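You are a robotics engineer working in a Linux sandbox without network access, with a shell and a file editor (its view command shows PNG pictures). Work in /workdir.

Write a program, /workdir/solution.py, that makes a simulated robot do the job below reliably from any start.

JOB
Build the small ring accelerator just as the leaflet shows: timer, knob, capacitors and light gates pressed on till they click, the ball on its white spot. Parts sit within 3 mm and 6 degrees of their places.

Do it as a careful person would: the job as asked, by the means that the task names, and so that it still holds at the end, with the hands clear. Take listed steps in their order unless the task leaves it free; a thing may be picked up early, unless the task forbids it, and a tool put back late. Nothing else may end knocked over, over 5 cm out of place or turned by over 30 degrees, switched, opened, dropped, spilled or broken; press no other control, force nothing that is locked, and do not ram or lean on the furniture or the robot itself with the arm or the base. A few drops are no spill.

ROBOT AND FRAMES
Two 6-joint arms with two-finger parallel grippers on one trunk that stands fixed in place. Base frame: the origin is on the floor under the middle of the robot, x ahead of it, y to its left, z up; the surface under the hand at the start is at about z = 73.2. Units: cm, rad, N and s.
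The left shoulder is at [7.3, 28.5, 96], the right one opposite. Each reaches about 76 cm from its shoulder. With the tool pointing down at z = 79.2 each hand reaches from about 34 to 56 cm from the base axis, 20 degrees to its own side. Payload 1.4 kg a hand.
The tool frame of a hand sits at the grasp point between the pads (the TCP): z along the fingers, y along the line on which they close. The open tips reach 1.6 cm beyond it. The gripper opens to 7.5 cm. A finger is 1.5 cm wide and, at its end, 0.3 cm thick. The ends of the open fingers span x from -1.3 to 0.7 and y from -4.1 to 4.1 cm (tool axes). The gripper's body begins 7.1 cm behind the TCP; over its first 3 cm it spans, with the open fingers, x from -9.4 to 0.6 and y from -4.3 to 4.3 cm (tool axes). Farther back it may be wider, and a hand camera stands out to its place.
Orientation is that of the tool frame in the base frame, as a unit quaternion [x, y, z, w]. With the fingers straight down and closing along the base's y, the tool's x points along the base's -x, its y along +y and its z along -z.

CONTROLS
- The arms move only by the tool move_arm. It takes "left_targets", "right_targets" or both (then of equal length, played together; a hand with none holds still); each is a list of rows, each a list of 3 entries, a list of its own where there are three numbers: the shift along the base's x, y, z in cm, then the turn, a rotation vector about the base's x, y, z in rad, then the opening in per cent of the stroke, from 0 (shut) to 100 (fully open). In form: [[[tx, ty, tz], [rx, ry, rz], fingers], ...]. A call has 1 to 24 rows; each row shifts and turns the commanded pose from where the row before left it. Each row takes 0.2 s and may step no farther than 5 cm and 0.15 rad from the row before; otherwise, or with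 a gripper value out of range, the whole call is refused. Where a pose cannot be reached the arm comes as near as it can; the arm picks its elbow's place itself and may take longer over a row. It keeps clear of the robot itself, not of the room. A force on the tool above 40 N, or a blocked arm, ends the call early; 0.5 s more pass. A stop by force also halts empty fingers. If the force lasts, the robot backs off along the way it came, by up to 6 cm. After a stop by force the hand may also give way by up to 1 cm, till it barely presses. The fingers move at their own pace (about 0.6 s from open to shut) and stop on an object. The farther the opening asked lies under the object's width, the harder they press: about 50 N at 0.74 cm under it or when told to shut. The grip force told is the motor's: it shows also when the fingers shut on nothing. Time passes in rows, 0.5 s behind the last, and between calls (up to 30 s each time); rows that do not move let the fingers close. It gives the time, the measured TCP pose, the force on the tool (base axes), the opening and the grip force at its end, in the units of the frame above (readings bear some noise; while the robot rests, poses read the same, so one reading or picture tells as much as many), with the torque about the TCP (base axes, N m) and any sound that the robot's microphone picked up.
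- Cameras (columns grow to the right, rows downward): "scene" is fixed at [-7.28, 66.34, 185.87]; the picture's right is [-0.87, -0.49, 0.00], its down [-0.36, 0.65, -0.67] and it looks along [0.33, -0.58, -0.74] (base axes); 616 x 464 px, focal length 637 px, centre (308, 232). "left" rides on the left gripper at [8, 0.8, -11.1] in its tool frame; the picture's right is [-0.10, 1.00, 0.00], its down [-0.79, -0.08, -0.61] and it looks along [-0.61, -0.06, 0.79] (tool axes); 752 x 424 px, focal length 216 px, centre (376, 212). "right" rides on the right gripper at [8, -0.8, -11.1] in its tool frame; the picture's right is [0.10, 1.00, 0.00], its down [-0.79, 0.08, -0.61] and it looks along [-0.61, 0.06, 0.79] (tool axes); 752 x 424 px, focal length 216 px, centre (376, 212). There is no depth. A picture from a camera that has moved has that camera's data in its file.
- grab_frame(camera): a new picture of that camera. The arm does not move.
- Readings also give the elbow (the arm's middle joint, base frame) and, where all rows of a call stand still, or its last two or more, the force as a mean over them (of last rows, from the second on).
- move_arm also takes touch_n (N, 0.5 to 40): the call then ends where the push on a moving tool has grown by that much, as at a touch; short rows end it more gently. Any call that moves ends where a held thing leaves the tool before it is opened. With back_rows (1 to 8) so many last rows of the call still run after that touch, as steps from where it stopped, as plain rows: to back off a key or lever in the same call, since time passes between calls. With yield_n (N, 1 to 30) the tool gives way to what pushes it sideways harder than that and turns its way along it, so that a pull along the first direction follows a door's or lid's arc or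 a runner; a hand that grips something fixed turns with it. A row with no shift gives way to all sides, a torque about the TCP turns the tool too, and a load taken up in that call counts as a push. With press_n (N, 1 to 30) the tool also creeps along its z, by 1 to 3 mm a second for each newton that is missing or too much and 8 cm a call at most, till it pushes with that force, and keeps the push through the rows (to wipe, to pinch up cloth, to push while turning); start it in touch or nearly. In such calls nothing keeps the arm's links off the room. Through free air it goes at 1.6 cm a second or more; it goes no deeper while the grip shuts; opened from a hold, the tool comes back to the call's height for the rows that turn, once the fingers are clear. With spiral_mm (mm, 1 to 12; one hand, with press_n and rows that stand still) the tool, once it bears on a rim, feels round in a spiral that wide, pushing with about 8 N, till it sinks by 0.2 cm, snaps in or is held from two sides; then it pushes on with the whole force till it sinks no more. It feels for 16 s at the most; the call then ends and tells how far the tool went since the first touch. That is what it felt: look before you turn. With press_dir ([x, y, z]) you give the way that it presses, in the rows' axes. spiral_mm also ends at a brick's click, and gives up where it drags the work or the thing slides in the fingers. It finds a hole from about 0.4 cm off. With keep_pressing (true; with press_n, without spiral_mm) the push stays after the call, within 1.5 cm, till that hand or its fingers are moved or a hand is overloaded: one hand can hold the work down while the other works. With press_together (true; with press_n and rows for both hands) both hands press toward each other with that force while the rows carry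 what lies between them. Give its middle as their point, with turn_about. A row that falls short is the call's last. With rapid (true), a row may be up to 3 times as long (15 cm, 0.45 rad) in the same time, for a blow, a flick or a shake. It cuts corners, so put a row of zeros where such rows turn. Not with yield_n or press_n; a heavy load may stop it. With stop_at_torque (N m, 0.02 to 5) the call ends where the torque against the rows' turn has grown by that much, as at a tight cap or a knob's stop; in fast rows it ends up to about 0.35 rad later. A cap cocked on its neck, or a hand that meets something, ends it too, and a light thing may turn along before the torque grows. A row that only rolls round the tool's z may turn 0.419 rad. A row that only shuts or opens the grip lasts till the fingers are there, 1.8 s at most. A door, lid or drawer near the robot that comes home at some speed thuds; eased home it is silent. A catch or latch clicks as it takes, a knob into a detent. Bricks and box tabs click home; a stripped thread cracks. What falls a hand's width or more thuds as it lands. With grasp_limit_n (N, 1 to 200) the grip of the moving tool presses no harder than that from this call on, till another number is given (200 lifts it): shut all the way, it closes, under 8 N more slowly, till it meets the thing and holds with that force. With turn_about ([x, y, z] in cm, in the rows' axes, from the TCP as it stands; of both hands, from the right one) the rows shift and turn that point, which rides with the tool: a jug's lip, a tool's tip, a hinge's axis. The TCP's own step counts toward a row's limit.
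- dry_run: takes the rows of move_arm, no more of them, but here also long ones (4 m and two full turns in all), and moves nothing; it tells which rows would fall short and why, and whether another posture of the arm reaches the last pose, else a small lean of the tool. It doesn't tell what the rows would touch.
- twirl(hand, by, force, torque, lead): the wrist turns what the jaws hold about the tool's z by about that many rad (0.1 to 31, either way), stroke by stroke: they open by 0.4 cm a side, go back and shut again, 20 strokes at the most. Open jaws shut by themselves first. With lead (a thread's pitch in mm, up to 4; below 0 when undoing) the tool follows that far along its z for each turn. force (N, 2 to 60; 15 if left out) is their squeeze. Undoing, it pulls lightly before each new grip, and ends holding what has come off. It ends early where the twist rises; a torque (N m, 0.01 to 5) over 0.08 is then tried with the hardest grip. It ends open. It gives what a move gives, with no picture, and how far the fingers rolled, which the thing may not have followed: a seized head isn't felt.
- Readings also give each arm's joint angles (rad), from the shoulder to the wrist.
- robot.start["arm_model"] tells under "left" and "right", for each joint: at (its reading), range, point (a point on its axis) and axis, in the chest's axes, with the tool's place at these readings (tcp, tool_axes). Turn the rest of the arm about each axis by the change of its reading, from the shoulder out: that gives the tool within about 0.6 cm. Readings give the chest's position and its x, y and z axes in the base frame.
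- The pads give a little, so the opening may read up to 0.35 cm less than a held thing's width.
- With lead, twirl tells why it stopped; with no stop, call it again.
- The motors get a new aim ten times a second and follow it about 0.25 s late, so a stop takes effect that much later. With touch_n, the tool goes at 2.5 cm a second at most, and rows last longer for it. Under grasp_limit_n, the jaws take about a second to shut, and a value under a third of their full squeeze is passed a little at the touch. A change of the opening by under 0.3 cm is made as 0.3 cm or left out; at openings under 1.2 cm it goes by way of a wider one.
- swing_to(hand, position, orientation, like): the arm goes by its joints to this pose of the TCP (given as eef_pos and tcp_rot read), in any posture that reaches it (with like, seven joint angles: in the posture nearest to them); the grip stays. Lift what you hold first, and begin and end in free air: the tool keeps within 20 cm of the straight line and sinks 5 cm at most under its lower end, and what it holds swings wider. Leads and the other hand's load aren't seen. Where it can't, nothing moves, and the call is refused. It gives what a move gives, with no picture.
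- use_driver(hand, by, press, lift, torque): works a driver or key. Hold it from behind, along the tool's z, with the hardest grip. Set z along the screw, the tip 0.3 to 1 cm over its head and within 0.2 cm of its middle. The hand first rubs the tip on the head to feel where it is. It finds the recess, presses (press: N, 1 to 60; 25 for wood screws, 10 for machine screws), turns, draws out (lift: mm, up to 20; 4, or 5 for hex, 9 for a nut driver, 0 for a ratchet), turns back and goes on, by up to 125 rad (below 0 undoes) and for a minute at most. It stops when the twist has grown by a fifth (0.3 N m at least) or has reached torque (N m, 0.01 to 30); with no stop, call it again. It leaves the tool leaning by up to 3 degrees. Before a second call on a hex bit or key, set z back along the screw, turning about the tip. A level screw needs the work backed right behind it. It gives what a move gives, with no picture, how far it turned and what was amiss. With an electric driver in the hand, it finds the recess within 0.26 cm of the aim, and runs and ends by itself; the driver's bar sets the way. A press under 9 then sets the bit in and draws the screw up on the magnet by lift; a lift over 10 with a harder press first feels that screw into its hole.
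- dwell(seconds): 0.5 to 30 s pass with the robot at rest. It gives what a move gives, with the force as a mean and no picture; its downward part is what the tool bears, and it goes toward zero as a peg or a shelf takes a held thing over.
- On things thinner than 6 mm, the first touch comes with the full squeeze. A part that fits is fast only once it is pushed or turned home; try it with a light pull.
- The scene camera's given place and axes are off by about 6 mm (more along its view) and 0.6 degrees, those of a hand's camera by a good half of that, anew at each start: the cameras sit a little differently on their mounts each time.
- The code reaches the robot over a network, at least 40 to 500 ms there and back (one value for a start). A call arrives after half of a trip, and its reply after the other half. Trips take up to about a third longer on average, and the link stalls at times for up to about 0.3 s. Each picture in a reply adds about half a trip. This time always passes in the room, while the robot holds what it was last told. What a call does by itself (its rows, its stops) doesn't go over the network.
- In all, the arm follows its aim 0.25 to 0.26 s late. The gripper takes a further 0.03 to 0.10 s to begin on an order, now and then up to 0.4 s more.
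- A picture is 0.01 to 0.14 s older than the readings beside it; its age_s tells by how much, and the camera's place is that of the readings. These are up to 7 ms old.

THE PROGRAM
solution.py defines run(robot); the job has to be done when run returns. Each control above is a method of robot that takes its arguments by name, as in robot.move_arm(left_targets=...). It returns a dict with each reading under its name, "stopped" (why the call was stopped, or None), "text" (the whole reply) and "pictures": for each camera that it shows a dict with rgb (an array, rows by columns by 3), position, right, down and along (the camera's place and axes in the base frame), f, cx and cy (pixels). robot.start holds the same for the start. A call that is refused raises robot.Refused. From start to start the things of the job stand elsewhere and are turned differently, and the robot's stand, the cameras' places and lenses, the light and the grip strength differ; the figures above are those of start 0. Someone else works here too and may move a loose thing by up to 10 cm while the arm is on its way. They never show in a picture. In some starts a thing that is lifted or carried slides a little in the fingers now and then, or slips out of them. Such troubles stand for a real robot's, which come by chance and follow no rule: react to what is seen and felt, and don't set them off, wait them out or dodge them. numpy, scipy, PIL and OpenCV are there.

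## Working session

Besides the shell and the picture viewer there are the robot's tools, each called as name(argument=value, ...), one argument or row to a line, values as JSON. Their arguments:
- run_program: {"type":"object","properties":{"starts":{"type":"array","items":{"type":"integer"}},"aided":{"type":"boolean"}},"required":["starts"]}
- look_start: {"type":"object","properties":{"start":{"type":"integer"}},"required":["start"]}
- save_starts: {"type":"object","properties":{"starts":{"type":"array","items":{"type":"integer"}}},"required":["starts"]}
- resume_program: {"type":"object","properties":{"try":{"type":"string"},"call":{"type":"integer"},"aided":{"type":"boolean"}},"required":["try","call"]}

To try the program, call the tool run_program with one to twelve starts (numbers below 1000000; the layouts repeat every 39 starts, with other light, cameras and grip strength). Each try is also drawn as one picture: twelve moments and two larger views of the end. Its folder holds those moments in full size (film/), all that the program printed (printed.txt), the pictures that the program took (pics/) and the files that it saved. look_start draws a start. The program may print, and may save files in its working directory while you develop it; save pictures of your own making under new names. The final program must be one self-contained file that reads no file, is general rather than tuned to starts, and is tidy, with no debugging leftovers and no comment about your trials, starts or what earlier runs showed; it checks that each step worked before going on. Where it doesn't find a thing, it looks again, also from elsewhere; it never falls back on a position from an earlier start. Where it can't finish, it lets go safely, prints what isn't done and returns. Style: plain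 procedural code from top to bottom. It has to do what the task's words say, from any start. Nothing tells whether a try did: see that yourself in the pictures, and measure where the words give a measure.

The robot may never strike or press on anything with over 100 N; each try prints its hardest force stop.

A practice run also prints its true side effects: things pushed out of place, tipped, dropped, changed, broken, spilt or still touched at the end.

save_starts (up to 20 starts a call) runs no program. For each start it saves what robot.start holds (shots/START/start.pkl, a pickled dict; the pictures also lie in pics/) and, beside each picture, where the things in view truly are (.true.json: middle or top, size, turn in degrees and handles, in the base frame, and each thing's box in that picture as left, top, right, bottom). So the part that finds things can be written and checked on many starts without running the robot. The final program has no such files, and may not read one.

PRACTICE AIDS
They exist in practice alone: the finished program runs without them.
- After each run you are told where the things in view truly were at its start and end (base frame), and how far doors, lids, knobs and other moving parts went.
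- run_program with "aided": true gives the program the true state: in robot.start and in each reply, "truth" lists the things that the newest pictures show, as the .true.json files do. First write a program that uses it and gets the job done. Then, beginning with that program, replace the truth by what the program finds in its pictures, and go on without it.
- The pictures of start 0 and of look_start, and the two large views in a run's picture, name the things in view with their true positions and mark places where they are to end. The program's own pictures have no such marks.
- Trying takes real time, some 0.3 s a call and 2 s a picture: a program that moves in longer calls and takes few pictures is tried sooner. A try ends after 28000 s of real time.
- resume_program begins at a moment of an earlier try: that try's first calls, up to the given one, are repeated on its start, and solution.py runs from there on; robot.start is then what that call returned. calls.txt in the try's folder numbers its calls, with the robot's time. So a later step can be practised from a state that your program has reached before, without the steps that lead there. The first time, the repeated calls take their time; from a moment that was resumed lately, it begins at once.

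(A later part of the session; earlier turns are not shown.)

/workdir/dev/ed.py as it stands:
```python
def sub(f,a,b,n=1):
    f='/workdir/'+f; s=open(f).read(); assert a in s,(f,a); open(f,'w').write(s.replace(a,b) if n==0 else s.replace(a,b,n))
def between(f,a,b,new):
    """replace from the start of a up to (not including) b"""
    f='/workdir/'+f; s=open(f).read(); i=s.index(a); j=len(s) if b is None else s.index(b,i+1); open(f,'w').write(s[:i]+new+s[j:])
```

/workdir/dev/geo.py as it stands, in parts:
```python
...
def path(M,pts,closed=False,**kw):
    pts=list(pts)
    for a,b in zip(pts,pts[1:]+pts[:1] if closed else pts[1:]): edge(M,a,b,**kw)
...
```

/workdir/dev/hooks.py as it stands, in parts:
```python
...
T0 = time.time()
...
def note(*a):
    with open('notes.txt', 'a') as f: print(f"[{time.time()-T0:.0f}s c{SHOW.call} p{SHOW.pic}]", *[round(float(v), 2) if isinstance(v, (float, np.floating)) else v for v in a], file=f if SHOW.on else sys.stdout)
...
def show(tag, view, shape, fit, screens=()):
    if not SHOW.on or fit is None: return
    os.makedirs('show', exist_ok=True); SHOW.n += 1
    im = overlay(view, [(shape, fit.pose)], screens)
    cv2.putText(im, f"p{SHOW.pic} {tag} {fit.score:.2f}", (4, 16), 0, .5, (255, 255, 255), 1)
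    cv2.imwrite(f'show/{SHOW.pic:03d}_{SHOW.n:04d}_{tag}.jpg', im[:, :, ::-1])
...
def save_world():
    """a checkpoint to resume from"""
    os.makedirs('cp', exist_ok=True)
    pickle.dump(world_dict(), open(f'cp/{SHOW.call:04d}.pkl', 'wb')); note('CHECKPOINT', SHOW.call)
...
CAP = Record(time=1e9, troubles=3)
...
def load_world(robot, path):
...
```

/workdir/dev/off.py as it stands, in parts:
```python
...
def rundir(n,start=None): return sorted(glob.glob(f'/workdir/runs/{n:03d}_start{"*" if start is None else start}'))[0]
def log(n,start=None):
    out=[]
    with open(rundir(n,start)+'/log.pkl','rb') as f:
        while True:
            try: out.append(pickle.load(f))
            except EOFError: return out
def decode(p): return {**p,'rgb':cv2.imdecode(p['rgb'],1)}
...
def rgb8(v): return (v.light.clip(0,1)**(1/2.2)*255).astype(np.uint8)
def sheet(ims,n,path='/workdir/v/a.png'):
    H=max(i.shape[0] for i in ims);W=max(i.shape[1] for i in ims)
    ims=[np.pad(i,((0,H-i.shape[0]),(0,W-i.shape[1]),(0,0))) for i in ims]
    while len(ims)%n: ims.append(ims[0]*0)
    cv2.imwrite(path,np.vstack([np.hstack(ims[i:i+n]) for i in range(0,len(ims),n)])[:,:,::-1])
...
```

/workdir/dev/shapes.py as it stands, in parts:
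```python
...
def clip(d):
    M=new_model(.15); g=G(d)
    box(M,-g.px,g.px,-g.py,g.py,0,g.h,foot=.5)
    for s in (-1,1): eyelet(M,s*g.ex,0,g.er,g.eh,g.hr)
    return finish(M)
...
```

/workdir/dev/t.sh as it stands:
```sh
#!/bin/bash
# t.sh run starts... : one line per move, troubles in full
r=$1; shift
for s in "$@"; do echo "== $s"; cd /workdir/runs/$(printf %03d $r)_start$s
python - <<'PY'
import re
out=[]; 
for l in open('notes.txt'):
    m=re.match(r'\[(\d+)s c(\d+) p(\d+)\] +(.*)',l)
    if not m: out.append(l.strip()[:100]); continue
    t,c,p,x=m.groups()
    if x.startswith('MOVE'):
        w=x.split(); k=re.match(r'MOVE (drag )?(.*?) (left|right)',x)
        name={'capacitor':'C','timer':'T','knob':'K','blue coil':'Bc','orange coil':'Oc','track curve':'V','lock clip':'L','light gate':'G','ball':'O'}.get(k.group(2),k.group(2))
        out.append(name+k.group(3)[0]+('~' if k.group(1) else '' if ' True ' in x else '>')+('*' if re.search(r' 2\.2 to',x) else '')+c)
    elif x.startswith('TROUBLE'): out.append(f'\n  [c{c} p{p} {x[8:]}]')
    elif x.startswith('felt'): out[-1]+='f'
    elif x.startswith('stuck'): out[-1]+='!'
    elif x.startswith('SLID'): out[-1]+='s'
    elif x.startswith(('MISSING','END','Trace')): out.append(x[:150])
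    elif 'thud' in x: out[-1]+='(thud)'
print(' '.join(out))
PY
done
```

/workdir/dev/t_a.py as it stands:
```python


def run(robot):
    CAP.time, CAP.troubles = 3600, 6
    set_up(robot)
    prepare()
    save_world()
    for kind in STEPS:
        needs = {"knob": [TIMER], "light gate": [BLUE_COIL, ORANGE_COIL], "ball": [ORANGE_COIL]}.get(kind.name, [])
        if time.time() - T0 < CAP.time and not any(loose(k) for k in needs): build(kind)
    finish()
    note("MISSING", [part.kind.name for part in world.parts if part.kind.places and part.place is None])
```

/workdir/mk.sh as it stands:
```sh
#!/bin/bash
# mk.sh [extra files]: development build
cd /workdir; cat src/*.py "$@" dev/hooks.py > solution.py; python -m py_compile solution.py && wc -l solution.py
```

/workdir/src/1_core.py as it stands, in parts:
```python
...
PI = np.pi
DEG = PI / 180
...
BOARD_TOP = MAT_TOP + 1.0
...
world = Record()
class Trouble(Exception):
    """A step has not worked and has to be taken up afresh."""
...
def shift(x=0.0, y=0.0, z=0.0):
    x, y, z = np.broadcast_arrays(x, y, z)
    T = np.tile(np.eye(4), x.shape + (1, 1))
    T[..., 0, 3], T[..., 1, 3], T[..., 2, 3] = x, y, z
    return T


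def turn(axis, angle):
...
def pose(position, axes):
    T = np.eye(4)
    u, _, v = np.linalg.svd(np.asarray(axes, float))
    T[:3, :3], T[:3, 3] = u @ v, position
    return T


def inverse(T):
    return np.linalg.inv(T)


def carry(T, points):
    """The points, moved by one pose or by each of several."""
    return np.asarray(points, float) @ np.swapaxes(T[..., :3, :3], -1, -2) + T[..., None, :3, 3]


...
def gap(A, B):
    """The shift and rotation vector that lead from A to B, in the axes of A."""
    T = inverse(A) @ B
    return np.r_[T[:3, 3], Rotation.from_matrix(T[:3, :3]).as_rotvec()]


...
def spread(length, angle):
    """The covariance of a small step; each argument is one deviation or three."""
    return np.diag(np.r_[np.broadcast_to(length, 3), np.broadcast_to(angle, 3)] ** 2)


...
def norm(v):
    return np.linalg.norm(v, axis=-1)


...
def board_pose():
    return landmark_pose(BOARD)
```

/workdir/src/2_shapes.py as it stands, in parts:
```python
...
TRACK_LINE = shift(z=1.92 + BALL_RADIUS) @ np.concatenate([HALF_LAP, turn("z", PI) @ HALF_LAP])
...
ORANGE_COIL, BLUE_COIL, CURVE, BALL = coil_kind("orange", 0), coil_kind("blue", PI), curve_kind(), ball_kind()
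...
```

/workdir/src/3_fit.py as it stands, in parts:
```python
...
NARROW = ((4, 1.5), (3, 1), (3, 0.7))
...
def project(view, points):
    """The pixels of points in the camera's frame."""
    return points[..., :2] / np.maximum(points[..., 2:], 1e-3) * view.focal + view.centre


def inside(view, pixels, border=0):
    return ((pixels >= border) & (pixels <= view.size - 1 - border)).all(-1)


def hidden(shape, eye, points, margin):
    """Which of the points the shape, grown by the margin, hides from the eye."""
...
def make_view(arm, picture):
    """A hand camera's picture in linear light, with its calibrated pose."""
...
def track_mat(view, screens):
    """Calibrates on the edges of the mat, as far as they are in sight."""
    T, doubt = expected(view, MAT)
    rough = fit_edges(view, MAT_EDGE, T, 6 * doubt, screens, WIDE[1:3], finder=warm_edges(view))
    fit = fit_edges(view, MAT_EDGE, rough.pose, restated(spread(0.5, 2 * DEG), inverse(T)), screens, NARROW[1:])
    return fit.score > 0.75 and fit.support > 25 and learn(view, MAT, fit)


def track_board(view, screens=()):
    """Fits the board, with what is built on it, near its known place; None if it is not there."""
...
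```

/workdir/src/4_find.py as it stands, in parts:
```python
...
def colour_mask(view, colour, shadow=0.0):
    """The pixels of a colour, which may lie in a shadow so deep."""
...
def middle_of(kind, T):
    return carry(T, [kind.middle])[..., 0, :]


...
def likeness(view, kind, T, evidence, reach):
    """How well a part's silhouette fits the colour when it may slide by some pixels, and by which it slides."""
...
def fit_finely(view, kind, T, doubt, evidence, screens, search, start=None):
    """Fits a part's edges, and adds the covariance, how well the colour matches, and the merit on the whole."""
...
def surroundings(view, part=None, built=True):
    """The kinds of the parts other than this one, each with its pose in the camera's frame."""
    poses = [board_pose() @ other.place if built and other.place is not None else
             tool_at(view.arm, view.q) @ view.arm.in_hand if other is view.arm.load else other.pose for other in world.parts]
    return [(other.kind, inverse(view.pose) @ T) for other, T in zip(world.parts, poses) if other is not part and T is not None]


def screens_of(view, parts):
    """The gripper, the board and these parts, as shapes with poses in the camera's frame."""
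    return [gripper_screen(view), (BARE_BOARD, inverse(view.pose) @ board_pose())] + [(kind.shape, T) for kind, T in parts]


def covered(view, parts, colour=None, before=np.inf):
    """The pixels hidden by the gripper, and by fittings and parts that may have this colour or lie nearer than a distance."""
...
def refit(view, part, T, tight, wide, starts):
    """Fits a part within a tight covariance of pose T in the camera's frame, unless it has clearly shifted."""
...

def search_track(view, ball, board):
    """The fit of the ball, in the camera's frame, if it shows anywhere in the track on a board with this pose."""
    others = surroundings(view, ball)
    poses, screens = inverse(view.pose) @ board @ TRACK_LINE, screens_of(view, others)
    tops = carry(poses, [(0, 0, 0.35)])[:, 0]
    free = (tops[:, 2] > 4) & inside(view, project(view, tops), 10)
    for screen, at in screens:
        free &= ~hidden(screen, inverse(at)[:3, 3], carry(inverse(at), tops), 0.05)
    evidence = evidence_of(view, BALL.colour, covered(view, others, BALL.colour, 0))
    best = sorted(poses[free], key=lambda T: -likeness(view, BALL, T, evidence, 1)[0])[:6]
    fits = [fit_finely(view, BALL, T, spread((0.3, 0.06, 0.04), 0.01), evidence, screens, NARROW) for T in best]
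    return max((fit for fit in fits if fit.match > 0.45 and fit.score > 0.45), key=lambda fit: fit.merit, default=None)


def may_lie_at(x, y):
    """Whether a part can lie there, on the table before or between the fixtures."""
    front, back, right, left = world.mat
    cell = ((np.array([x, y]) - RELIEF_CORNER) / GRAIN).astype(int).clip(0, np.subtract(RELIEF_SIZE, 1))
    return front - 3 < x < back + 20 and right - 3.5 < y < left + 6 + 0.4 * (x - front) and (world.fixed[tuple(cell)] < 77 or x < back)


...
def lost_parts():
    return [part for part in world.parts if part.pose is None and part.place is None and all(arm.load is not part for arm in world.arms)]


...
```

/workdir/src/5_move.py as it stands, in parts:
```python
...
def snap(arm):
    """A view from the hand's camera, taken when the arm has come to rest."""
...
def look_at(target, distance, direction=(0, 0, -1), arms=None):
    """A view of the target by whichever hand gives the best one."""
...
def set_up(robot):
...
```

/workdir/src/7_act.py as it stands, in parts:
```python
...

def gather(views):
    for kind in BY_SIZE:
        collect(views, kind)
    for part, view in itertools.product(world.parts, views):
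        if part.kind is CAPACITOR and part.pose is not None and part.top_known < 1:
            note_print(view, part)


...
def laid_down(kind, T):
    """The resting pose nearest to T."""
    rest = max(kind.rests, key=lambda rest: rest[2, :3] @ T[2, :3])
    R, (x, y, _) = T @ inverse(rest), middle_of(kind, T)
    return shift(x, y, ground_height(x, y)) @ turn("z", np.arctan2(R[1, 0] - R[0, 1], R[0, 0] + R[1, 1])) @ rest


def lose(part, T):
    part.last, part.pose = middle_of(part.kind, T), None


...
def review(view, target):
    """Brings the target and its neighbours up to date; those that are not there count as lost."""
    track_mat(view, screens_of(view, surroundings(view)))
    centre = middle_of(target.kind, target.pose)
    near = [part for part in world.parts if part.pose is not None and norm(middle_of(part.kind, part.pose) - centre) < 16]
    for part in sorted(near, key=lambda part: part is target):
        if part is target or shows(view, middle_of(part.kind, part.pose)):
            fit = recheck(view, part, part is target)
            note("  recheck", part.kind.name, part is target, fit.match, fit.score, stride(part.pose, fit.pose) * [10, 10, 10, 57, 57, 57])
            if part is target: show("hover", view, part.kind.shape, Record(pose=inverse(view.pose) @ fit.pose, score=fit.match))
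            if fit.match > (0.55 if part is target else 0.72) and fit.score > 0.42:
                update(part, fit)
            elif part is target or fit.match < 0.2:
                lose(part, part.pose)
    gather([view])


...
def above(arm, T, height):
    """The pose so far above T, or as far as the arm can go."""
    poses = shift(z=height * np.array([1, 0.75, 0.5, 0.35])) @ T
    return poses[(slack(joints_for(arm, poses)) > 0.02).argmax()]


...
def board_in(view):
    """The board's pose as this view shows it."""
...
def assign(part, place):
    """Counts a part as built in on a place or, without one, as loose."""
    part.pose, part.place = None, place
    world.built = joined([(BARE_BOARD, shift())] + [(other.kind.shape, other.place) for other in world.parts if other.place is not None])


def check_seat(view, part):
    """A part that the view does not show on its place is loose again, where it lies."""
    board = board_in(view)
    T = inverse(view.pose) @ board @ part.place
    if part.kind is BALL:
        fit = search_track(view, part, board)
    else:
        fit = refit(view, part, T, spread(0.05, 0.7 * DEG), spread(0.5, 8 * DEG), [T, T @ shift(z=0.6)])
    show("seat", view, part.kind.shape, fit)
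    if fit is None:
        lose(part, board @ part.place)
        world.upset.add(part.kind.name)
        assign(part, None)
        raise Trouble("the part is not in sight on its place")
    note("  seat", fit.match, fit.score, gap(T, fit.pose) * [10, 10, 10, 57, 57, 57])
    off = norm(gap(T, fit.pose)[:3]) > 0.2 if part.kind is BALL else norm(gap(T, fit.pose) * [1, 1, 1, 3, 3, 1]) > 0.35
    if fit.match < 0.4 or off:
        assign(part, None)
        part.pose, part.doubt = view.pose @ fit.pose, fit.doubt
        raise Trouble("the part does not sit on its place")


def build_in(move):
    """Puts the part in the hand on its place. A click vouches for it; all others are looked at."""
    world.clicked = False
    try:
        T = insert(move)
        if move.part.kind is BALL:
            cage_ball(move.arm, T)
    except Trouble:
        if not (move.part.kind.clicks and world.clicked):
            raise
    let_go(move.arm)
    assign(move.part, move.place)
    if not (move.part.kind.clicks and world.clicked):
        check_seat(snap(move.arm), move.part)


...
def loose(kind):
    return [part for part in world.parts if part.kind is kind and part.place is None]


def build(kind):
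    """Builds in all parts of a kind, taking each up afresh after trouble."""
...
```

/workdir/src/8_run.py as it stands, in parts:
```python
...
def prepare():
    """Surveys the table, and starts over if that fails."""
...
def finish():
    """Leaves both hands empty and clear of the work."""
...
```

View /workdir/v/a.png

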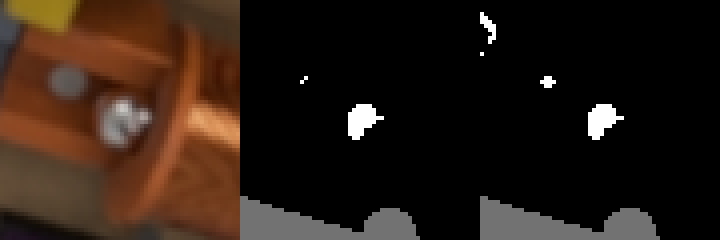

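```bash
cd /workdir/dev; cat > e1.py <<'E'
from ed import *
between('src/4_find.py','def search_track','def may_lie_at','''def search_track(view, ball):
    """Takes over the ball's pose if the view shows it anywhere in the track; gives that pose on the board."""
    board = track_board(view, screens_of(view, surroundings(view, built=False))[2:])
    if board is None:
        return None
    others = surroundings(view, ball)
    poses, screens = board.pose @ TRACK_LINE, screens_of(view, others)
    tops = carry(poses, [(0, 0, 0.35)])[:, 0]
    free = (tops[:, 2] > 4) & (tops[:, 2] < 28) & inside(view, project(view, tops), 10)
    for screen, at in screens:
        free &= ~hidden(screen, inverse(at)[:3, 3], carry(inverse(at), tops), 0.05)
    evidence = (colour_mask(view, BALL.colour) & ~covered(view, others, BALL.colour, 0)).astype(np.float32)
    best = sorted(poses[free], key=lambda T: -likeness(view, BALL, T, evidence, 1)[0])[:6]
    fits = [fit_finely(view, BALL, T, spread((0.3, 0.06, 0.04), 0.01), evidence, screens, NARROW) for T in best]
    fit = max(fits, key=lambda fit: fit.merit, default=None)
    note("  in track", fit and (round(fit.match, 2), round(float(fit.score), 2), (inverse(board.pose) @ fit.pose)[:3, 3]))
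    if fit is None or fit.match < 0.3 or fit.score < 0.58:
        return None
    show("track", view, BALL.shape, fit)
    ball.pose, ball.doubt = view.pose @ fit.pose, fit.doubt
    return inverse(board.pose) @ fit.pose


''')
between('src/7_act.py','def check_seat','def build_in','''def check_seat(view, part):
    """A part that the view does not show on its place is loose again, where it lies."""
    T = inverse(view.pose) @ board_in(view) @ part.place
    fit = refit(view, part, T, spread(0.05, 0.7 * DEG), spread(0.5, 8 * DEG), [T, T @ shift(z=0.6)])
    show("seat", view, part.kind.shape, fit)
    note("  seat", fit.match, fit.score, gap(T, fit.pose) * [10, 10, 10, 57, 57, 57])
    if fit.match < 0.4 or norm(gap(T, fit.pose) * [1, 1, 1, 3, 3, 1]) > 0.35:
        assign(part, None)
        part.pose, part.doubt = view.pose @ fit.pose, fit.doubt
        raise Trouble("the part does not sit on its place")


def check_ball(view, ball):
    """The ball is loose again unless it shows on its spot, in this view or in one from above."""
    spot = ball.place
    assign(ball, None)
    lose(ball, board_pose() @ spot)
    found = search_track(view, ball)
    if found is None:
        found = search_track(look_at(ball.last, 17), ball)
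    if found is None or norm((found - spot)[:2, 3]) > 0.19:
        world.upset.add(BALL.name)
        raise Trouble("the ball does not lie on its spot")
    assign(ball, spot)


''')
sub('src/7_act.py','''def lose(part, T):
    part.last, part.pose = middle_of(part.kind, T), None
''','''def lose(part, T):
    part.last, part.pose = middle_of(part.kind, T), None
''')
sub('src/7_act.py','''    if not (move.part.kind.clicks and world.clicked):
        check_seat(''','''    if move.part.kind is BALL:
        check_ball(snap(move.arm), move.part)
    elif not (move.part.kind.clicks and world.clicked):
        check_seat(''')
sub('src/7_act.py','''def gather(views):
''','''def gather(views):
    for view, part in itertools.product(views, lost_parts()):
        if part.kind is BALL and BALL.name in world.upset and not loose(CURVE):
            search_track(view, part)
''')
sub('src/7_act.py','''    track_mat(view, screens_of(view, surroundings(view)))
    centre =''','''    if target.kind is BALL and target.pose[2, 3] > BOARD_TOP + 2 and search_track(view, target) is not None:
        return
    track_mat(view, screens_of(view, surroundings(view)))
    centre =''')
E
python e1.py; cd ..; ./mk.sh dev/t_a.py; cat > dev/q.py <<'E'
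from off import *
import re,time
got=[]
def nt(*a):
    if a[0]=='  in track' and a[1]: got.append((a[1],s,pic))
S.note=nt
for n,s in [(16,k) for k in (5,10,12,40,54)]:
    L=log(n,s); pic=0
    for i,e in enumerate(L):
        if e['call']!='grab_frame': continue
        pic+=1
        if sum(p['kind']=='track curve' and p['place'] is not None for p in e['world']['parts'])<4: continue
        S.load_world(None,e['world']); c=e['args']['camera']; v=make_view(world.arms[c=='right'],decode(e['pictures'][c]))
        if norm((v.pose-board_pose())[:3,3])>40: continue
        ball=[p for p in world.parts if p.kind is BALL][0]
        search_track(v,ball)
got.sort(key=lambda g:-g[0][0]); print(len(got))
for g in got[:30]: print(g)
E
cd dev; time python q.py
```

```text
2585 solution.py
276
((0.72, 0.48, array([-7.3 ,  7.69,  2.63])), 10, 83)
((0.69, 0.32, array([13.  , -0.42,  2.62])), 12, 148)
((0.64, 0.49, array([6.59, 7.87, 2.64])), 40, 134)
((0.64, 0.76, array([ 3.62, -8.04,  2.61])), 40, 160)
((0.63, 0.87, array([ 3.58, -7.99,  2.62])), 10, 145)
((0.61, 0.48, array([6.26, 7.9 , 2.62])), 10, 105)
((0.61, 0.42, array([5.46, 8.  , 2.63])), 10, 107)
((0.58, 0.52, array([4.85, 8.02, 2.63])), 10, 106)
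((0.58, 0.25, array([5.7 , 7.97, 2.61])), 40, 100)
((0.58, 0.3, array([11.55, -4.61,  2.61])), 54, 171)
((0.56, 0.39, array([5.98, 7.97, 2.64])), 10, 144)
((0.56, 0.82, array([ 3.57, -7.99,  2.62])), 54, 180)
((0.55, 0.63, array([ 5.49, -7.97,  2.62])), 5, 177)
((0.55, 0.39, array([12.83, -1.67,  2.62])), 12, 185)
((0.54, 0.82, array([ 3.61, -8.04,  2.62])), 12, 194)
((0.54, 0.63, array([-12.91,   1.16,   2.61])), 54, 164)
((0.54, 0.51, array([5.08, 8.  , 2.62])), 54, 172)
((0.53, 0.28, array([5.34, 7.99, 2.62])), 40, 108)
((0.52, 0.37, array([12.99, -0.  ,  2.61])), 12, 104)
((0.5, 0.68, array([ 4.75, -8.07,  2.62])), 10, 143)
((0.49, 0.73, array([ 2.14, -7.95,  2.62])), 5, 205)
((0.49, 0.7, array([ 2.15, -7.98,  2.62])), 5, 230)
((0.49, 0.74, array([ 2.15, -7.95,  2.62])), 5, 255)
((0.48, 0.75, array([ 2.13, -7.96,  2.62])), 5, 193)
((0.48, 0.35, array([6.55, 7.85, 2.62])), 10, 85)
((0.47, 0.56, array([ 2.56, -7.97,  2.63])), 5, 189)
((0.47, 0.71, array([ 4.48, -8.02,  2.62])), 12, 192)
((0.47, 0.55, array([5.14, 8.  , 2.62])), 54, 132)
((0.47, 0.34, array([5.2 , 7.99, 2.61])), 54, 166)
((0.45, 0.61, array([ 2.15, -7.97,  2.63])), 5, 201)
real	2m46.030s
user	2m44.440s
sys	0m2.150s
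```

```bash
cd /workdir/dev; cat > e1.py <<'E'
from ed import *
between('src/4_find.py','''    best = sorted(poses[free]''','''    show("track"''','''    matches = np.array([likeness(view, BALL, T, evidence, 1)[0] if seen else 0 for T, seen in zip(poses, free)])
    best = np.flatnonzero(matches >= np.maximum(np.roll(matches, 1), np.roll(matches, -1)).clip(0.25))
    fits = [fit_finely(view, BALL, T, spread((0.3, 0.06, 0.04), 0.01), evidence, screens, NARROW) for T in poses[best]]
    fit = max(fits, key=lambda fit: fit.score + 0.3 * fit.match, default=None)
    note("  in track", fit and (round(fit.match, 2), round(float(fit.score), 2), (inverse(board.pose) @ fit.pose)[:3, 3]))
    if fit is None or fit.match < 0.3 or fit.score < 0.65:
        return None
''')
E
python e1.py; cd ..; cat > dev/t_b.py <<'E'


def run(robot):
    """orange coil, the clip and curve beside the spot skipped; ball placed, then picked from the track again and again"""
    CAP.time, CAP.troubles = 1500, 4
    set_up(robot)
    prepare()
    save_world()
    build(ORANGE_COIL)
    if loose(ORANGE_COIL): return
    build(BALL)
    ball = [p for p in world.parts if p.kind is BALL][0]
    for k in range(3):
        if ball.place is None or time.time() - T0 > CAP.time: break
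        note("AGAIN")
        T = board_pose() @ ball.place
        assign(ball, None); ball.pose, ball.doubt, ball.failures = laid_down(BALL, T), spread(0.1, DEG), 0
        build(BALL)
    finish()
    note("MISSING", [part.kind.name for part in world.parts if part.kind.places and part.place is None])
E
sed -i 's/BALL.name in world.upset and not loose(CURVE)/BALL.name in world.upset and not loose(ORANGE_COIL)/' src/7_act.py; ./mk.sh dev/t_b.py
```

```text
2594 solution.py
```

run_program(
  starts=[39,41,42,43,45,46,47,48],
  aided=true,
)

```text
start 39: the program ran to its end; ended at 336 s after 246 calls; force stops 0; side effects: none; picture: runs/017_start39/film.png
truly, at the start (base frame, cm): ring board middle [40.1, -34.0, 74.7], turned -93.0 degrees; track curve middle [23.0, -1.4, 74.5], turned -3.0 degrees; track curve middle [30.6, -5.2, 74.5], turned -3.0 degrees; track curve middle [40.0, -5.8, 74.5], turned -170.0 degrees; track curve middle [54.0, -5.4, 74.5], turned -161.0 degrees; orange coil stage middle [28.5, -65.4, 75.6], turned -23.0 degrees; blue coil stage middle [26.7, -82.4, 75.6], turned -7.0 degrees; lock clip middle [33.8, 8.1, 74.9], turned -93.0 degrees; lock clip middle [48.7, 12.4, 74.9], turned 14.0 degrees; lock clip middle [52.7, 5.7, 74.9], turned -18.0 degrees; lock clip middle [57.8, 17.7, 74.7], turned -29.0 degrees; lock clip middle [37.8, 17.8, 74.7], turned -47.0 degrees; lock clip middle [23.8, 15.3, 74.9], turned 127.0 degrees; running ball middle [45.6, -81.1, 73.9], turned -157.0 degrees; light gate middle [22.2, -50.2, 73.9], turned 9.0 degrees; light gate middle [46.7, -60.4, 73.9], turned -71.0 degrees
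truly, at the end (base frame, cm): ring board middle [40.1, -34.0, 74.7], turned -93.0 degrees; track curve middle [23.0, -1.4, 74.5], turned -3.0 degrees; track curve middle [30.6, -5.2, 74.5], turned -3.0 degrees; track curve middle [40.0, -5.8, 74.5], turned -170.0 degrees; track curve middle [54.0, -5.4, 74.5], turned -161.0 degrees; orange coil stage middle [31.4, -33.6, 76.7], turned -93.0 degrees; blue coil stage middle [26.7, -82.4, 75.6], turned -7.0 degrees; lock clip middle [33.8, 8.1, 74.9], turned -93.0 degrees; lock clip middle [48.7, 12.4, 74.9], turned 14.0 degrees; lock clip middle [57.8, 17.7, 74.7], turned -29.0 degrees; lock clip middle [37.8, 17.8, 74.7], turned -47.0 degrees; lock clip middle [23.8, 15.3, 74.9], turned 127.0 degrees; running ball middle [31.9, -37.2, 76.9], turned -176.0 degrees; light gate middle [22.2, -50.2, 73.9], turned 9.0 degrees; light gate middle [46.7, -60.4, 73.9], turned -71.0 degrees; film capacitor middle [17.3, -82.4, 74.3], turned 170.0 degrees

start 41: the program ran to its end; ended at 379 s after 339 calls; force stops 0; side effects: none; picture: runs/017_start41/film.png
truly, at the start (base frame, cm): ring board middle [41.9, -13.5, 74.7], turned 179.0 degrees; track curve middle [28.1, 10.1, 74.5], turned -172.0 degrees; track curve middle [37.4, 12.5, 74.5], turned 2.0 degrees; track curve middle [45.3, 15.3, 74.5], turned 1.0 degrees; track curve middle [52.9, 14.1, 74.5], turned 2.0 degrees; orange coil stage middle [35.8, -44.8, 75.6], turned -103.0 degrees; blue coil stage middle [52.3, -33.0, 75.6], turned -155.0 degrees; lock clip middle [23.9, 22.9, 74.9], turned -100.0 degrees; lock clip middle [61.6, 29.4, 74.8], turned 53.0 degrees; lock clip middle [63.2, 8.5, 74.7], turned 102.0 degrees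; lock clip middle [46.8, 29.5, 74.9], turned 148.0 degrees; lock clip middle [35.2, 28.0, 74.9], turned 11.0 degrees; lock clip middle [26.9, 30.4, 74.9], turned 174.0 degrees; light gate middle [29.2, -33.1, 73.9], turned -68.0 degrees; light gate middle [31.5, -63.4, 73.9], turned 72.0 degrees; film capacitor middle [39.3, -58.1, 74.3], turned 70.0 degrees
truly, at the end (base frame, cm): ring board middle [41.9, -13.6, 74.7], turned 179.0 degrees; track curve middle [28.1, 10.1, 74.5], turned -172.0 degrees; track curve middle [37.4, 12.5, 74.5], turned 2.0 degrees; track curve middle [45.3, 15.3, 74.5], turned 1.0 degrees; track curve middle [52.9, 14.1, 74.5], turned 2.0 degrees; orange coil stage middle [42.0, -4.9, 76.7], turned 179.0 degrees; blue coil stage middle [52.3, -33.0, 75.6], turned -155.0 degrees; lock clip middle [23.9, 22.9, 74.9], turned -100.0 degrees; lock clip middle [61.6, 29.4, 74.8], turned 53.0 degrees; lock clip middle [63.2, 8.5, 74.7], turned 102.0 degrees; lock clip middle [46.8, 29.5, 74.9], turned 148.0 degrees; lock clip middle [35.2, 28.0, 74.9], turned 11.0 degrees; lock clip middle [26.9, 30.4, 74.9], turned 174.0 degrees; running ball middle [38.4, -5.5, 76.9], turned 136.0 degrees; light gate middle [29.2, -33.1, 73.9], turned -68.0 degrees; light gate middle [31.5, -63.4, 73.9], turned 72.0 degrees

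start 42: the program ran to its end; ended at 307 s after 269 calls; force stops 0; side effects: none; picture: runs/017_start42/film.png
truly, at the start (base frame, cm): ring board middle [39.0, -23.2, 74.7], turned -94.0 degrees; track curve middle [28.8, 8.0, 74.5], turned -1.0 degrees; track curve middle [36.3, 5.5, 74.5], turned -2.0 degrees; track curve middle [44.9, 7.1, 74.5], turned -12.0 degrees; track curve middle [56.5, 7.7, 74.5], turned 177.0 degrees; orange coil stage middle [27.4, -68.0, 75.6], turned 69.0 degrees; blue coil stage middle [32.3, -47.8, 75.6], turned 0.0 degrees; lock clip middle [47.9, 20.3, 74.9], turned 88.0 degrees; lock clip middle [30.0, 21.1, 74.9], turned -5.0 degrees; lock clip middle [25.4, 27.3, 74.7], turned 168.0 degrees; lock clip middle [22.6, -0.1, 74.9], turned 88.0 degrees; lock clip middle [46.1, 26.4, 74.8], turned -148.0 degrees; lock clip middle [64.2, 25.2, 74.7], turned 82.0 degrees; running ball middle [47.6, -53.1, 73.9], turned 107.0 degrees; light gate middle [49.9, -60.9, 73.9], turned -69.0 degrees; light gate middle [45.3, -70.6, 73.9], turned 142.0 degrees
truly, at the end (base frame, cm): ring board middle [39.0, -23.2, 74.7], turned -94.0 degrees; track curve middle [28.8, 8.0, 74.5], turned -1.0 degrees; track curve middle [36.3, 5.5, 74.5], turned -2.0 degrees; track curve middle [44.9, 7.1, 74.5], turned -12.0 degrees; track curve middle [56.5, 7.7, 74.5], turned 177.0 degrees; orange coil stage middle [30.3, -22.6, 76.7], turned -95.0 degrees; blue coil stage middle [32.3, -47.8, 75.6], turned 0.0 degrees; lock clip middle [47.9, 20.3, 74.9], turned 88.0 degrees; lock clip middle [30.0, 21.1, 74.9], turned -5.0 degrees; lock clip middle [25.4, 27.3, 74.7], turned 168.0 degrees; lock clip middle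 [22.6, -0.1, 74.9], turned 88.0 degrees; lock clip middle [46.1, 26.4, 74.8], turned -148.0 degrees; lock clip middle [64.2, 25.2, 74.7], turned 82.0 degrees; running ball middle [30.7, -26.3, 76.9], turned 177.0 degrees; light gate middle [49.9, -60.9, 73.9], turned -69.0 degrees; light gate middle [45.3, -70.6, 73.9], turned 142.0 degrees

start 43: the program ran to its end; ended at 390 s after 373 calls; force stops 0; side effects: none; picture: runs/017_start43/film.png
truly, at the start (base frame, cm): ring board middle [41.2, -23.7, 74.7], turned -92.0 degrees; track curve middle [23.9, 3.7, 74.5], turned 179.0 degrees; track curve middle [33.7, 9.4, 74.5], turned -160.0 degrees; track curve middle [46.9, 7.6, 74.5], turned -3.0 degrees; track curve middle [58.8, 4.4, 74.5], turned -143.0 degrees; orange coil stage middle [31.6, -67.2, 75.6], turned -20.0 degrees; blue coil stage middle [27.4, -49.7, 75.6], turned -88.0 degrees; lock clip middle [25.6, 23.1, 74.9], turned -73.0 degrees; lock clip middle [40.0, 22.9, 74.9], turned -111.0 degrees; lock clip middle [34.6, 26.0, 74.8], turned 150.0 degrees; lock clip middle [51.2, 22.8, 74.9], turned -36.0 degrees; lock clip middle [51.3, 28.8, 74.7], turned 165.0 degrees; lock clip middle [58.6, 22.4, 74.9], turned 58.0 degrees; running ball middle [40.6, -70.0, 73.9], turned -163.0 degrees; light gate middle [52.2, -54.2, 73.9], turned -43.0 degrees; light gate middle [58.7, -54.8, 73.9], turned 54.0 degrees
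truly, at the end (base frame, cm): ring board middle [41.1, -23.7, 74.7], turned -92.0 degrees; track curve middle [23.9, 3.7, 74.5], turned 179.0 degrees; track curve middle [33.7, 9.4, 74.5], turned -160.0 degrees; track curve middle [46.9, 7.6, 74.5], turned -3.0 degrees; track curve middle [58.8, 4.4, 74.5], turned -143.0 degrees; orange coil stage middle [32.5, -23.4, 76.7], turned -92.0 degrees; blue coil stage middle [27.4, -49.7, 75.6], turned -88.0 degrees; lock clip middle [25.6, 23.1, 74.9], turned -73.0 degrees; lock clip middle [40.0, 22.9, 74.9], turned -111.0 degrees; lock clip middle [34.6, 26.0, 74.8], turned 150.0 degrees; lock clip middle [51.2, 22.8, 74.9], turned -36.0 degrees; lock clip middle [51.3, 28.8, 74.7], turned 165.0 degrees; lock clip middle [58.6, 22.4, 74.9], turned 58.0 degrees; running ball middle [33.0, -27.0, 76.9], turned -33.0 degrees; light gate middle [52.2, -54.2, 73.9], turned -43.0 degrees; light gate middle [58.7, -54.8, 73.9], turned 54.0 degrees

start 45: the program ran to its end; ended at 305 s after 271 calls; force stops 0; side effects: none; picture: runs/017_start45/film.png
truly, at the start (base frame, cm): ring board middle [34.8, -7.5, 74.7], turned -94.0 degrees; track curve middle [22.3, 21.0, 74.5], turned 3.0 degrees; track curve middle [31.5, 21.1, 74.5], turned 4.0 degrees; track curve middle [42.2, 24.6, 74.5], turned 0.0 degrees; track curve middle [59.5, 17.4, 74.4], turned -85.0 degrees; orange coil stage middle [34.5, -41.2, 75.6], turned -92.0 degrees; blue coil stage middle [25.3, -37.0, 75.6], turned -113.0 degrees; lock clip middle [47.0, 38.0, 74.9], turned -27.0 degrees; lock clip middle [29.9, 35.3, 74.9], turned 172.0 degrees; lock clip middle [28.5, 41.7, 74.8], turned 131.0 degrees; lock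 clip middle [50.0, 29.6, 74.9], turned -100.0 degrees; lock clip middle [42.0, 38.6, 74.9], turned -86.0 degrees; running ball middle [29.2, -50.2, 73.9], turned 122.0 degrees; light gate middle [51.0, -31.4, 73.9], turned -132.0 degrees; light gate middle [23.3, -47.1, 73.9], turned -107.0 degrees; film capacitor middle [42.5, -53.6, 74.3], turned 169.0 degrees
truly, at the end (base frame, cm): ring board middle [34.8, -7.5, 74.7], turned -94.0 degrees; track curve middle [22.3, 21.0, 74.5], turned 3.0 degrees; track curve middle [31.5, 21.1, 74.5], turned 4.0 degrees; track curve middle [42.2, 24.6, 74.5], turned 0.0 degrees; track curve middle [59.5, 17.4, 74.4], turned -85.0 degrees; orange coil stage middle [26.1, -6.9, 76.7], turned -94.0 degrees; blue coil stage middle [25.3, -37.0, 75.6], turned -113.0 degrees; lock clip middle [47.0, 38.0, 74.9], turned -27.0 degrees; lock clip middle [29.9, 35.3, 74.9], turned 172.0 degrees; lock clip middle [28.5, 41.7, 74.8], turned 131.0 degrees; lock clip middle [50.0, 29.6, 74.9], turned -100.0 degrees; lock clip middle [42.0, 38.6, 74.9], turned -86.0 degrees; running ball middle [26.5, -10.5, 76.9], turned -166.0 degrees; light gate middle [51.0, -31.4, 73.9], turned -132.0 degrees; light gate middle [23.3, -47.1, 73.9], turned -107.0 degrees; film capacitor middle [42.5, -53.6, 74.3], turned 169.0 degrees

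start 46: the program ran to its end; ended at 273 s after 232 calls; force stops 0; side effects: none; picture: runs/017_start46/film.png
truly, at the start (base frame, cm): ring board middle [40.9, -23.8, 74.7], turned -94.0 degrees; track curve middle [26.8, 6.2, 74.5], turned -8.0 degrees; track curve middle [35.1, 8.7, 74.5], turned 4.0 degrees; track curve middle [43.6, 5.0, 74.5], turned -2.0 degrees; track curve middle [57.9, 2.9, 74.5], turned -75.0 degrees; orange coil stage middle [41.4, -53.4, 75.6], turned -16.0 degrees; blue coil stage middle [28.2, -50.0, 75.6], turned -83.0 degrees; lock clip middle [61.6, 19.4, 74.8], turned -98.0 degrees; lock clip middle [27.6, 22.5, 74.9], turned 67.0 degrees; lock clip middle [46.0, 28.9, 74.7], turned 114.0 degrees; lock clip middle [47.2, 16.5, 74.9], turned -93.0 degrees; lock clip middle [51.0, 16.5, 74.9], turned -75.0 degrees; lock clip middle [50.9, 22.9, 74.9], turned 113.0 degrees; running ball middle [37.9, -61.4, 73.9], turned 128.0 degrees; light gate middle [53.7, -58.9, 73.9], turned -49.0 degrees; light gate middle [61.9, -59.4, 73.8], turned -30.0 degrees
truly, at the end (base frame, cm): ring board middle [40.9, -23.8, 74.7], turned -94.0 degrees; track curve middle [26.8, 6.2, 74.5], turned -8.0 degrees; track curve middle [35.1, 8.7, 74.5], turned 4.0 degrees; track curve middle [43.6, 5.0, 74.5], turned -2.0 degrees; track curve middle [57.9, 2.9, 74.5], turned -75.0 degrees; orange coil stage middle [32.3, -23.2, 76.7], turned -95.0 degrees; blue coil stage middle [28.2, -50.0, 75.6], turned -83.0 degrees; lock clip middle [61.6, 19.4, 74.8], turned -98.0 degrees; lock clip middle [27.6, 22.5, 74.9], turned 67.0 degrees; lock clip middle [46.0, 28.9, 74.7], turned 114.0 degrees; lock clip middle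 [47.2, 16.5, 74.9], turned -93.0 degrees; lock clip middle [51.0, 16.5, 74.9], turned -75.0 degrees; lock clip middle [50.9, 22.9, 74.9], turned 113.0 degrees; running ball middle [32.6, -26.8, 76.9], turned 16.0 degrees; light gate middle [53.7, -58.9, 73.9], turned -49.0 degrees; light gate middle [61.9, -59.4, 73.8], turned -30.0 degrees

start 47: the program ran to its end; ended at 468 s after 383 calls; force stops 0; side effects: none; picture: runs/017_start47/film.png
truly, at the start (base frame, cm): ring board middle [33.0, -9.7, 74.7], turned -86.0 degrees; track curve middle [21.0, 28.8, 74.5], turned 9.0 degrees; track curve middle [31.5, 30.1, 74.5], turned 1.0 degrees; track curve middle [39.7, 38.1, 74.5], turned 175.0 degrees; track curve middle [49.4, 42.9, 74.5], turned 161.0 degrees; orange coil stage middle [55.2, -28.8, 75.6], turned 59.0 degrees; blue coil stage middle [19.3, -37.3, 75.6], turned -112.0 degrees; lock clip middle [26.9, 43.5, 74.9], turned -88.0 degrees; lock clip middle [46.9, 21.2, 74.9], turned 76.0 degrees; lock clip middle [32.4, 44.4, 74.9], turned -87.0 degrees; lock clip middle [36.2, 53.6, 74.7], turned 12.0 degrees; lock clip middle [51.7, 3.3, 74.9], turned -25.0 degrees; lock clip middle [66.1, 27.3, 74.7], turned -14.0 degrees; running ball middle [26.1, -46.9, 73.9], turned 47.0 degrees; light gate middle [57.9, -39.4, 73.7], turned 111.0 degrees; light gate middle [52.7, -47.8, 73.9], turned -139.0 degrees
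truly, at the end (base frame, cm): ring board middle [33.0, -9.7, 74.7], turned -86.0 degrees; track curve middle [21.0, 28.8, 74.5], turned 9.0 degrees; track curve middle [31.5, 30.1, 74.5], turned 1.0 degrees; track curve middle [39.7, 38.1, 74.5], turned 175.0 degrees; track curve middle [49.4, 42.9, 74.5], turned 161.0 degrees; orange coil stage middle [24.4, -10.3, 76.7], turned -85.0 degrees; blue coil stage middle [19.3, -37.3, 75.6], turned -112.0 degrees; lock clip middle [26.9, 43.5, 74.9], turned -88.0 degrees; lock clip middle [46.9, 21.2, 74.9], turned 76.0 degrees; lock clip middle [32.4, 44.4, 74.9], turned -87.0 degrees; lock clip middle [36.2, 53.6, 74.7], turned 12.0 degrees; lock clip middle [51.7, 3.3, 74.9], turned -25.0 degrees; lock clip middle [66.1, 27.3, 74.7], turned -14.0 degrees; running ball middle [25.4, -13.9, 76.9], turned -71.0 degrees; light gate middle [57.9, -39.4, 73.7], turned 111.0 degrees; light gate middle [52.7, -47.8, 73.9], turned -139.0 degrees

start 48: the program ran to its end; ended at 341 s after 324 calls; force stops 0; side effects: none; picture: runs/017_start48/film.png
truly, at the start (base frame, cm): ring board middle [46.1, -15.4, 74.7], turned 0.0 degrees; track curve middle [33.2, 13.2, 74.5], turned -8.0 degrees; track curve middle [41.3, 10.5, 74.5], turned -2.0 degrees; track curve middle [52.6, 10.2, 74.5], turned 1.0 degrees; track curve middle [64.3, 15.2, 74.5], turned -29.0 degrees; orange coil stage middle [60.0, -40.9, 75.6], turned -99.0 degrees; blue coil stage middle [35.5, -39.8, 75.6], turned 176.0 degrees; lock clip middle [50.4, 33.9, 74.7], turned -94.0 degrees; lock clip middle [39.4, 24.4, 74.9], turned 177.0 degrees; lock clip middle [40.3, 32.6, 74.7], turned -110.0 degrees; lock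 clip middle [49.7, 23.6, 74.9], turned -159.0 degrees; lock clip middle [29.5, 28.4, 74.9], turned 126.0 degrees; lock clip middle [35.0, 29.5, 74.9], turned 112.0 degrees; running ball middle [57.7, -67.0, 73.9], turned -137.0 degrees; light gate middle [50.3, -45.3, 73.9], turned 116.0 degrees; light gate middle [39.3, -32.9, 73.9], turned 157.0 degrees
truly, at the end (base frame, cm): ring board middle [46.1, -15.4, 74.7], turned 0.0 degrees; track curve middle [33.2, 13.2, 74.5], turned -8.0 degrees; track curve middle [41.3, 10.5, 74.5], turned -2.0 degrees; track curve middle [52.6, 10.2, 74.5], turned 1.0 degrees; track curve middle [64.3, 15.2, 74.5], turned -29.0 degrees; orange coil stage middle [46.0, -24.1, 76.7], turned -1.0 degrees; blue coil stage middle [35.5, -39.8, 75.6], turned 176.0 degrees; lock clip middle [50.4, 33.9, 74.7], turned -94.0 degrees; lock clip middle [39.4, 24.4, 74.9], turned 177.0 degrees; lock clip middle [40.3, 32.6, 74.7], turned -110.0 degrees; lock clip middle [49.7, 23.6, 74.9], turned -159.0 degrees; lock clip middle [29.5, 28.4, 74.9], turned 126.0 degrees; lock clip middle [35.0, 29.5, 74.9], turned 112.0 degrees; light gate middle [50.3, -45.3, 73.9], turned 116.0 degrees; light gate middle [39.3, -32.9, 73.9], turned 157.0 degrees; film capacitor middle [45.9, -66.6, 74.3], turned 148.0 degrees
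```

```bash
cd /workdir; dev/t.sh 17 39 41 42 43 45 46 47 48; cat > dev/ball.py <<'E'
from off import *
import re
for d in sorted(glob.glob('/workdir/runs/%s_start*'%sys.argv[1])):
    n,s=int(d.split('/')[-1][:3]),int(d.split('start')[-1])
    if not os.path.exists(d+'/notes.txt'): continue
    txt=open(d+'/notes.txt').read()
    want={int(p)+1:c for p,c in re.findall(r'p(\d+)\] +caged [\d.]+ \[(.*?)\]',txt)}
    seen={int(p):c for p,c in re.findall(r'p(\d+)\] +in track \(([\d.]+, [\d.]+, array\(\[ *[-\d.]+)',txt)}
    L=log(n,s); B=None; rows=[]; pic=0
    for i,e in enumerate(L):
        if e['call']!='grab_frame': continue
        pic+=1; got={t['name']:t for t in e.get('truth') or []}
        B=got.get('ring board',B)
        if pic in want:
            p=[np.nan]*3
            if 'running ball' in got: p=carry(inverse(shift(*B['centre'][:2])@turn('z',B['yaw']*DEG)),[got['running ball']['centre']])[0]
            rows.append(f"p{pic} true {p[0]:.2f} saw {seen.get(pic,'-').replace('array([','').replace(',','')} h{want[pic].split()[2]}")
    print(s,' | '.join(rows))
E
cd dev; python ball.py 017
```

```text
== 39
Ocr62 Or93s Or127 Or166s Or205 MISSING ['blue coil', 'timer', 'capacitor', 'capacitor', 'track curve', 'track curve', 'track curve', 'track curve', 'lock clip', 'lock clip', 'lock c END cpu 26.28 MB 338
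== 41
Ocr51 Or76 
  [c108 p34 the ball does not lie on its spot] Ol~110 Ol140 Ol179 Ol220 Ol254 
  [c291 p57 the ball does not lie on its spot] Ol295 MISSING ['blue coil', 'timer', 'capacitor', 'capacitor', 'track curve', 'track curve', 'track curve', 'track curve', 'lock clip', 'lock clip', 'lock c END cpu 32.04 MB 338
== 42
Ocr51 Or79 
  [c109 p33 the ball does not lie on its spot] Or111 Or147 Or190 Or223s MISSING ['blue coil', 'timer', 'capacitor', 'capacitor', 'track curve', 'track curve', 'track curve', 'track curve', 'lock clip', 'lock clip', 'lock c END cpu 24.9 MB 342
== 43
Ocr51s Or83 
  [c120 p33 the ball does not lie on its spot] Or122s 
  [c165 p38 the ball does not lie on its spot] Or167 Or212s 
  [c253 p49 the ball does not lie on its spot] Or257 Or295s Or331 MISSING ['blue coil', 'timer', 'capacitor', 'capacitor', 'track curve', 'track curve', 'track curve', 'track curve', 'lock clip', 'lock clip', 'lock c END cpu 30.75 MB 338
== 45
Ocr51 Or78 
  [c109 p34 the ball does not lie on its spot] Ol*111 
  [c113 p35 the grasp does not suit the part as it lies] Ol115 Ol155s Ol196 Ol232 MISSING ['blue coil', 'timer', 'capacitor', 'capacitor', 'track curve', 'track curve', 'track curve', 'track curve', 'lock clip', 'lock clip', 'lock c END cpu 27.39 MB 343
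== 46
Ocr51 Or81 Or111 Or147s Or187s MISSING ['blue coil', 'timer', 'capacitor', 'capacitor', 'track curve', 'track curve', 'track curve', 'track curve', 'lock clip', 'lock clip', 'lock c END cpu 24.08 MB 341
== 47
Ocr59 Or88 
  [c122 p37 the ball does not lie on its spot] Or124s Or160 Or197 Or240 
  [c244 p54 the grasp does not suit the part as it lies] Ol~246 Or252 
  [c298 p62 the ball does not lie on its spot] Or302 
  [c338 p68 the ball does not lie on its spot] Or340 MISSING ['blue coil', 'timer', 'capacitor', 'capacitor', 'track curve', 'track curve', 'track curve', 'track curve', 'lock clip', 'lock clip', 'lock c END cpu 39.08 MB 338
== 48
Ocr*50s Or89s 
  [c125 p33 the ball does not lie on its spot] Or127 Or163 Or200s 
  [c234 p48 the ball does not lie on its spot] Or236 Or283 MISSING ['blue coil', 'timer', 'capacitor', 'capacitor', 'track curve', 'track curve', 'track curve', 'track curve', 'lock clip', 'lock clip', 'lock c END cpu 26.52 MB 338
39 p37 true 3.63 saw 0.53 0.56  3.86 h-6.32 | p43 true 3.62 saw 0.56 0.69  3.63 h-1.26 | p48 true 3.63 saw 0.54 0.62  3.68 h0.28 | p54 true 3.62 saw 0.49 0.81  3.6 h0.74
41 p34 true 3.14 saw 0.53 0.75  2.93 h-2.91 | p41 true 3.54 saw 0.56 0.77  3.59 h-1.62 | p46 true 3.54 saw 0.59 0.76  3.62 h-1.75 | p51 true 3.64 saw 0.57 0.83  3.63 h-1.24 | p56 true 3.64 saw 0.59 0.59  3.82 h-0.06 | p63 true 3.64 saw 0.58 0.78  3.59 h0.95
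42 p33 true 3.67 saw 0.58 0.65  3.83 h-5.28 | p38 true 3.57 saw 0.57 0.65  3.63 h-0.29 | p44 true 3.56 saw 0.61 0.78  3.54 h-0.34 | p49 true 3.56 saw 0.6 0.73  3.52 h0.02 | p54 true 3.67 saw 0.53 0.69  3.6 h4.18
43 p33 true 3.18 saw 0.54 0.75  3.21 h-7.92 | p38 true 3.18 saw 0.49 0.8  3.18 h-1.16 | p43 true 3.58 saw 0.57 0.69  3.58 h-5.63 | p48 true 3.18 saw 0.52 0.64  3.4 h-1.49 | p55 true 3.58 saw 0.6 0.78  3.65 h0.12 | p60 true 3.58 saw 0.56 0.8  3.65 h0.04 | p65 true 3.58 saw 0.55 0.71  3.63 h-0.72
45 p33 true 3.17 saw 0.55 0.62  3.43 h-4.46 | p40 true 3.56 saw 0.53 0.55  3.8 h-0.73 | p46 true 3.57 saw 0.55 0.74  3.67 h2.61 | p51 true 3.56 saw 0.5 0.77  3.61 h-0.73 | p56 true 3.57 saw 0.51 0.78  3.64 h-1.7
46 p33 true 3.56 saw 0.56 0.65  3.65 h-6.34 | p39 true 3.56 saw 0.59 0.66  3.64 h-0.75 | p44 true 3.57 saw 0.57 0.67  3.69 h2.11 | p49 true 3.57 saw 0.61 0.64  3.66 h-1.
47 p37 true 3.75 saw 0.6 0.69  3.74 h-8.27 | p42 true 3.65 saw 0.57 0.68  3.63 h-1.31 | p47 true 3.66 saw 0.62 0.74  3.6 h-0.21 | p52 true 3.45 saw 0.53 0.64  3.31 h-0.02 | p61 true 3.65 saw 0.58 0.63  3.67 h0.39 | p68 true 3.65 saw 0.57 0.68  3.7 h-0.4 | p73 true 3.66 saw 0.59 0.64  3.63 h0.86
48 p33 true 3.10 saw 0.67 0.84  3.2 h-7.21 | p38 true 3.60 saw 0.64 0.78  3.63 h0.9 | p43 true 3.60 saw 0.65 0.89  3.66 h-1.81 | p48 true 3.20 saw 0.62 0.84  3.3 h2.88 | p53 true 3.30 saw 0.58 0.84  3.34 h0.4 | p58 true 3.30 saw 0.69 0.84  3.4 h-1.82
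```

```bash
cd /workdir; cat > dev/q.py <<'E'
from off import *
import re
S.note=lambda *a:None
ims=[]
for s in (39,41,42,43,45,46,47,48):
    d=rundir(17,s); txt=open(d+'/notes.txt').read()
    p0=int(re.search(r'p(\d+)\] MOVE ball',txt).group(1)); L=log(17,s); pic=0
    for e in L:
        if e['call']!='grab_frame': continue
        pic+=1
        if pic!=p0: continue
        S.load_world(None,e['world']); c=e['args']['camera']; v=make_view(world.arms[c=='right'],decode(e['pictures'][c]))
        coil=[p for p in world.parts if p.kind is ORANGE_COIL][0]
        T=inverse(v.pose)@board_in(v)@coil.place
        f=refit(v,coil,T,spread(0.1,DEG),spread(0.5,8*DEG),[T])
        X,Y=np.meshgrid(np.arange(1.5,5.5,.02),np.arange(-1.6,1.6,.02))
        uv=project(v,carry(f.pose,np.dstack([X,Y,0*X+1.92])))
        im=cv2.remap(rgb8(v),uv.astype(np.float32),None,cv2.INTER_CUBIC)
        b=im[...,2].astype(float)/im[...,0]; m=(b>0.6)&(abs(Y)<.5)&(abs(X-3.6)<.7)
        print(s,X[m].mean().round(2),Y[m].mean().round(2),round(np.sqrt(m.sum()*.0004/PI),2))
        im[:,100]=255; ims.append(im)
sheet(ims,4)
E
cd dev; python q.py
```

```text
39 3.67 -0.03 0.37
41 3.62 -0.01 0.41
42 3.6 -0.02 0.41
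43 nan nan 0.0
45 3.61 0.0 0.42
46 3.72 -0.02 0.34
47 3.6 0.0 0.43
48 3.67 0.0 0.36
  print(s,X[m].mean().round(2),Y[m].mean().round(2),round(np.sqrt(m.sum()*.0004/PI),2))
numpy/_core/_methods.py:144: RuntimeWarning: invalid value encountered in scalar divide
  ret = ret.dtype.type(ret / rcount)
```

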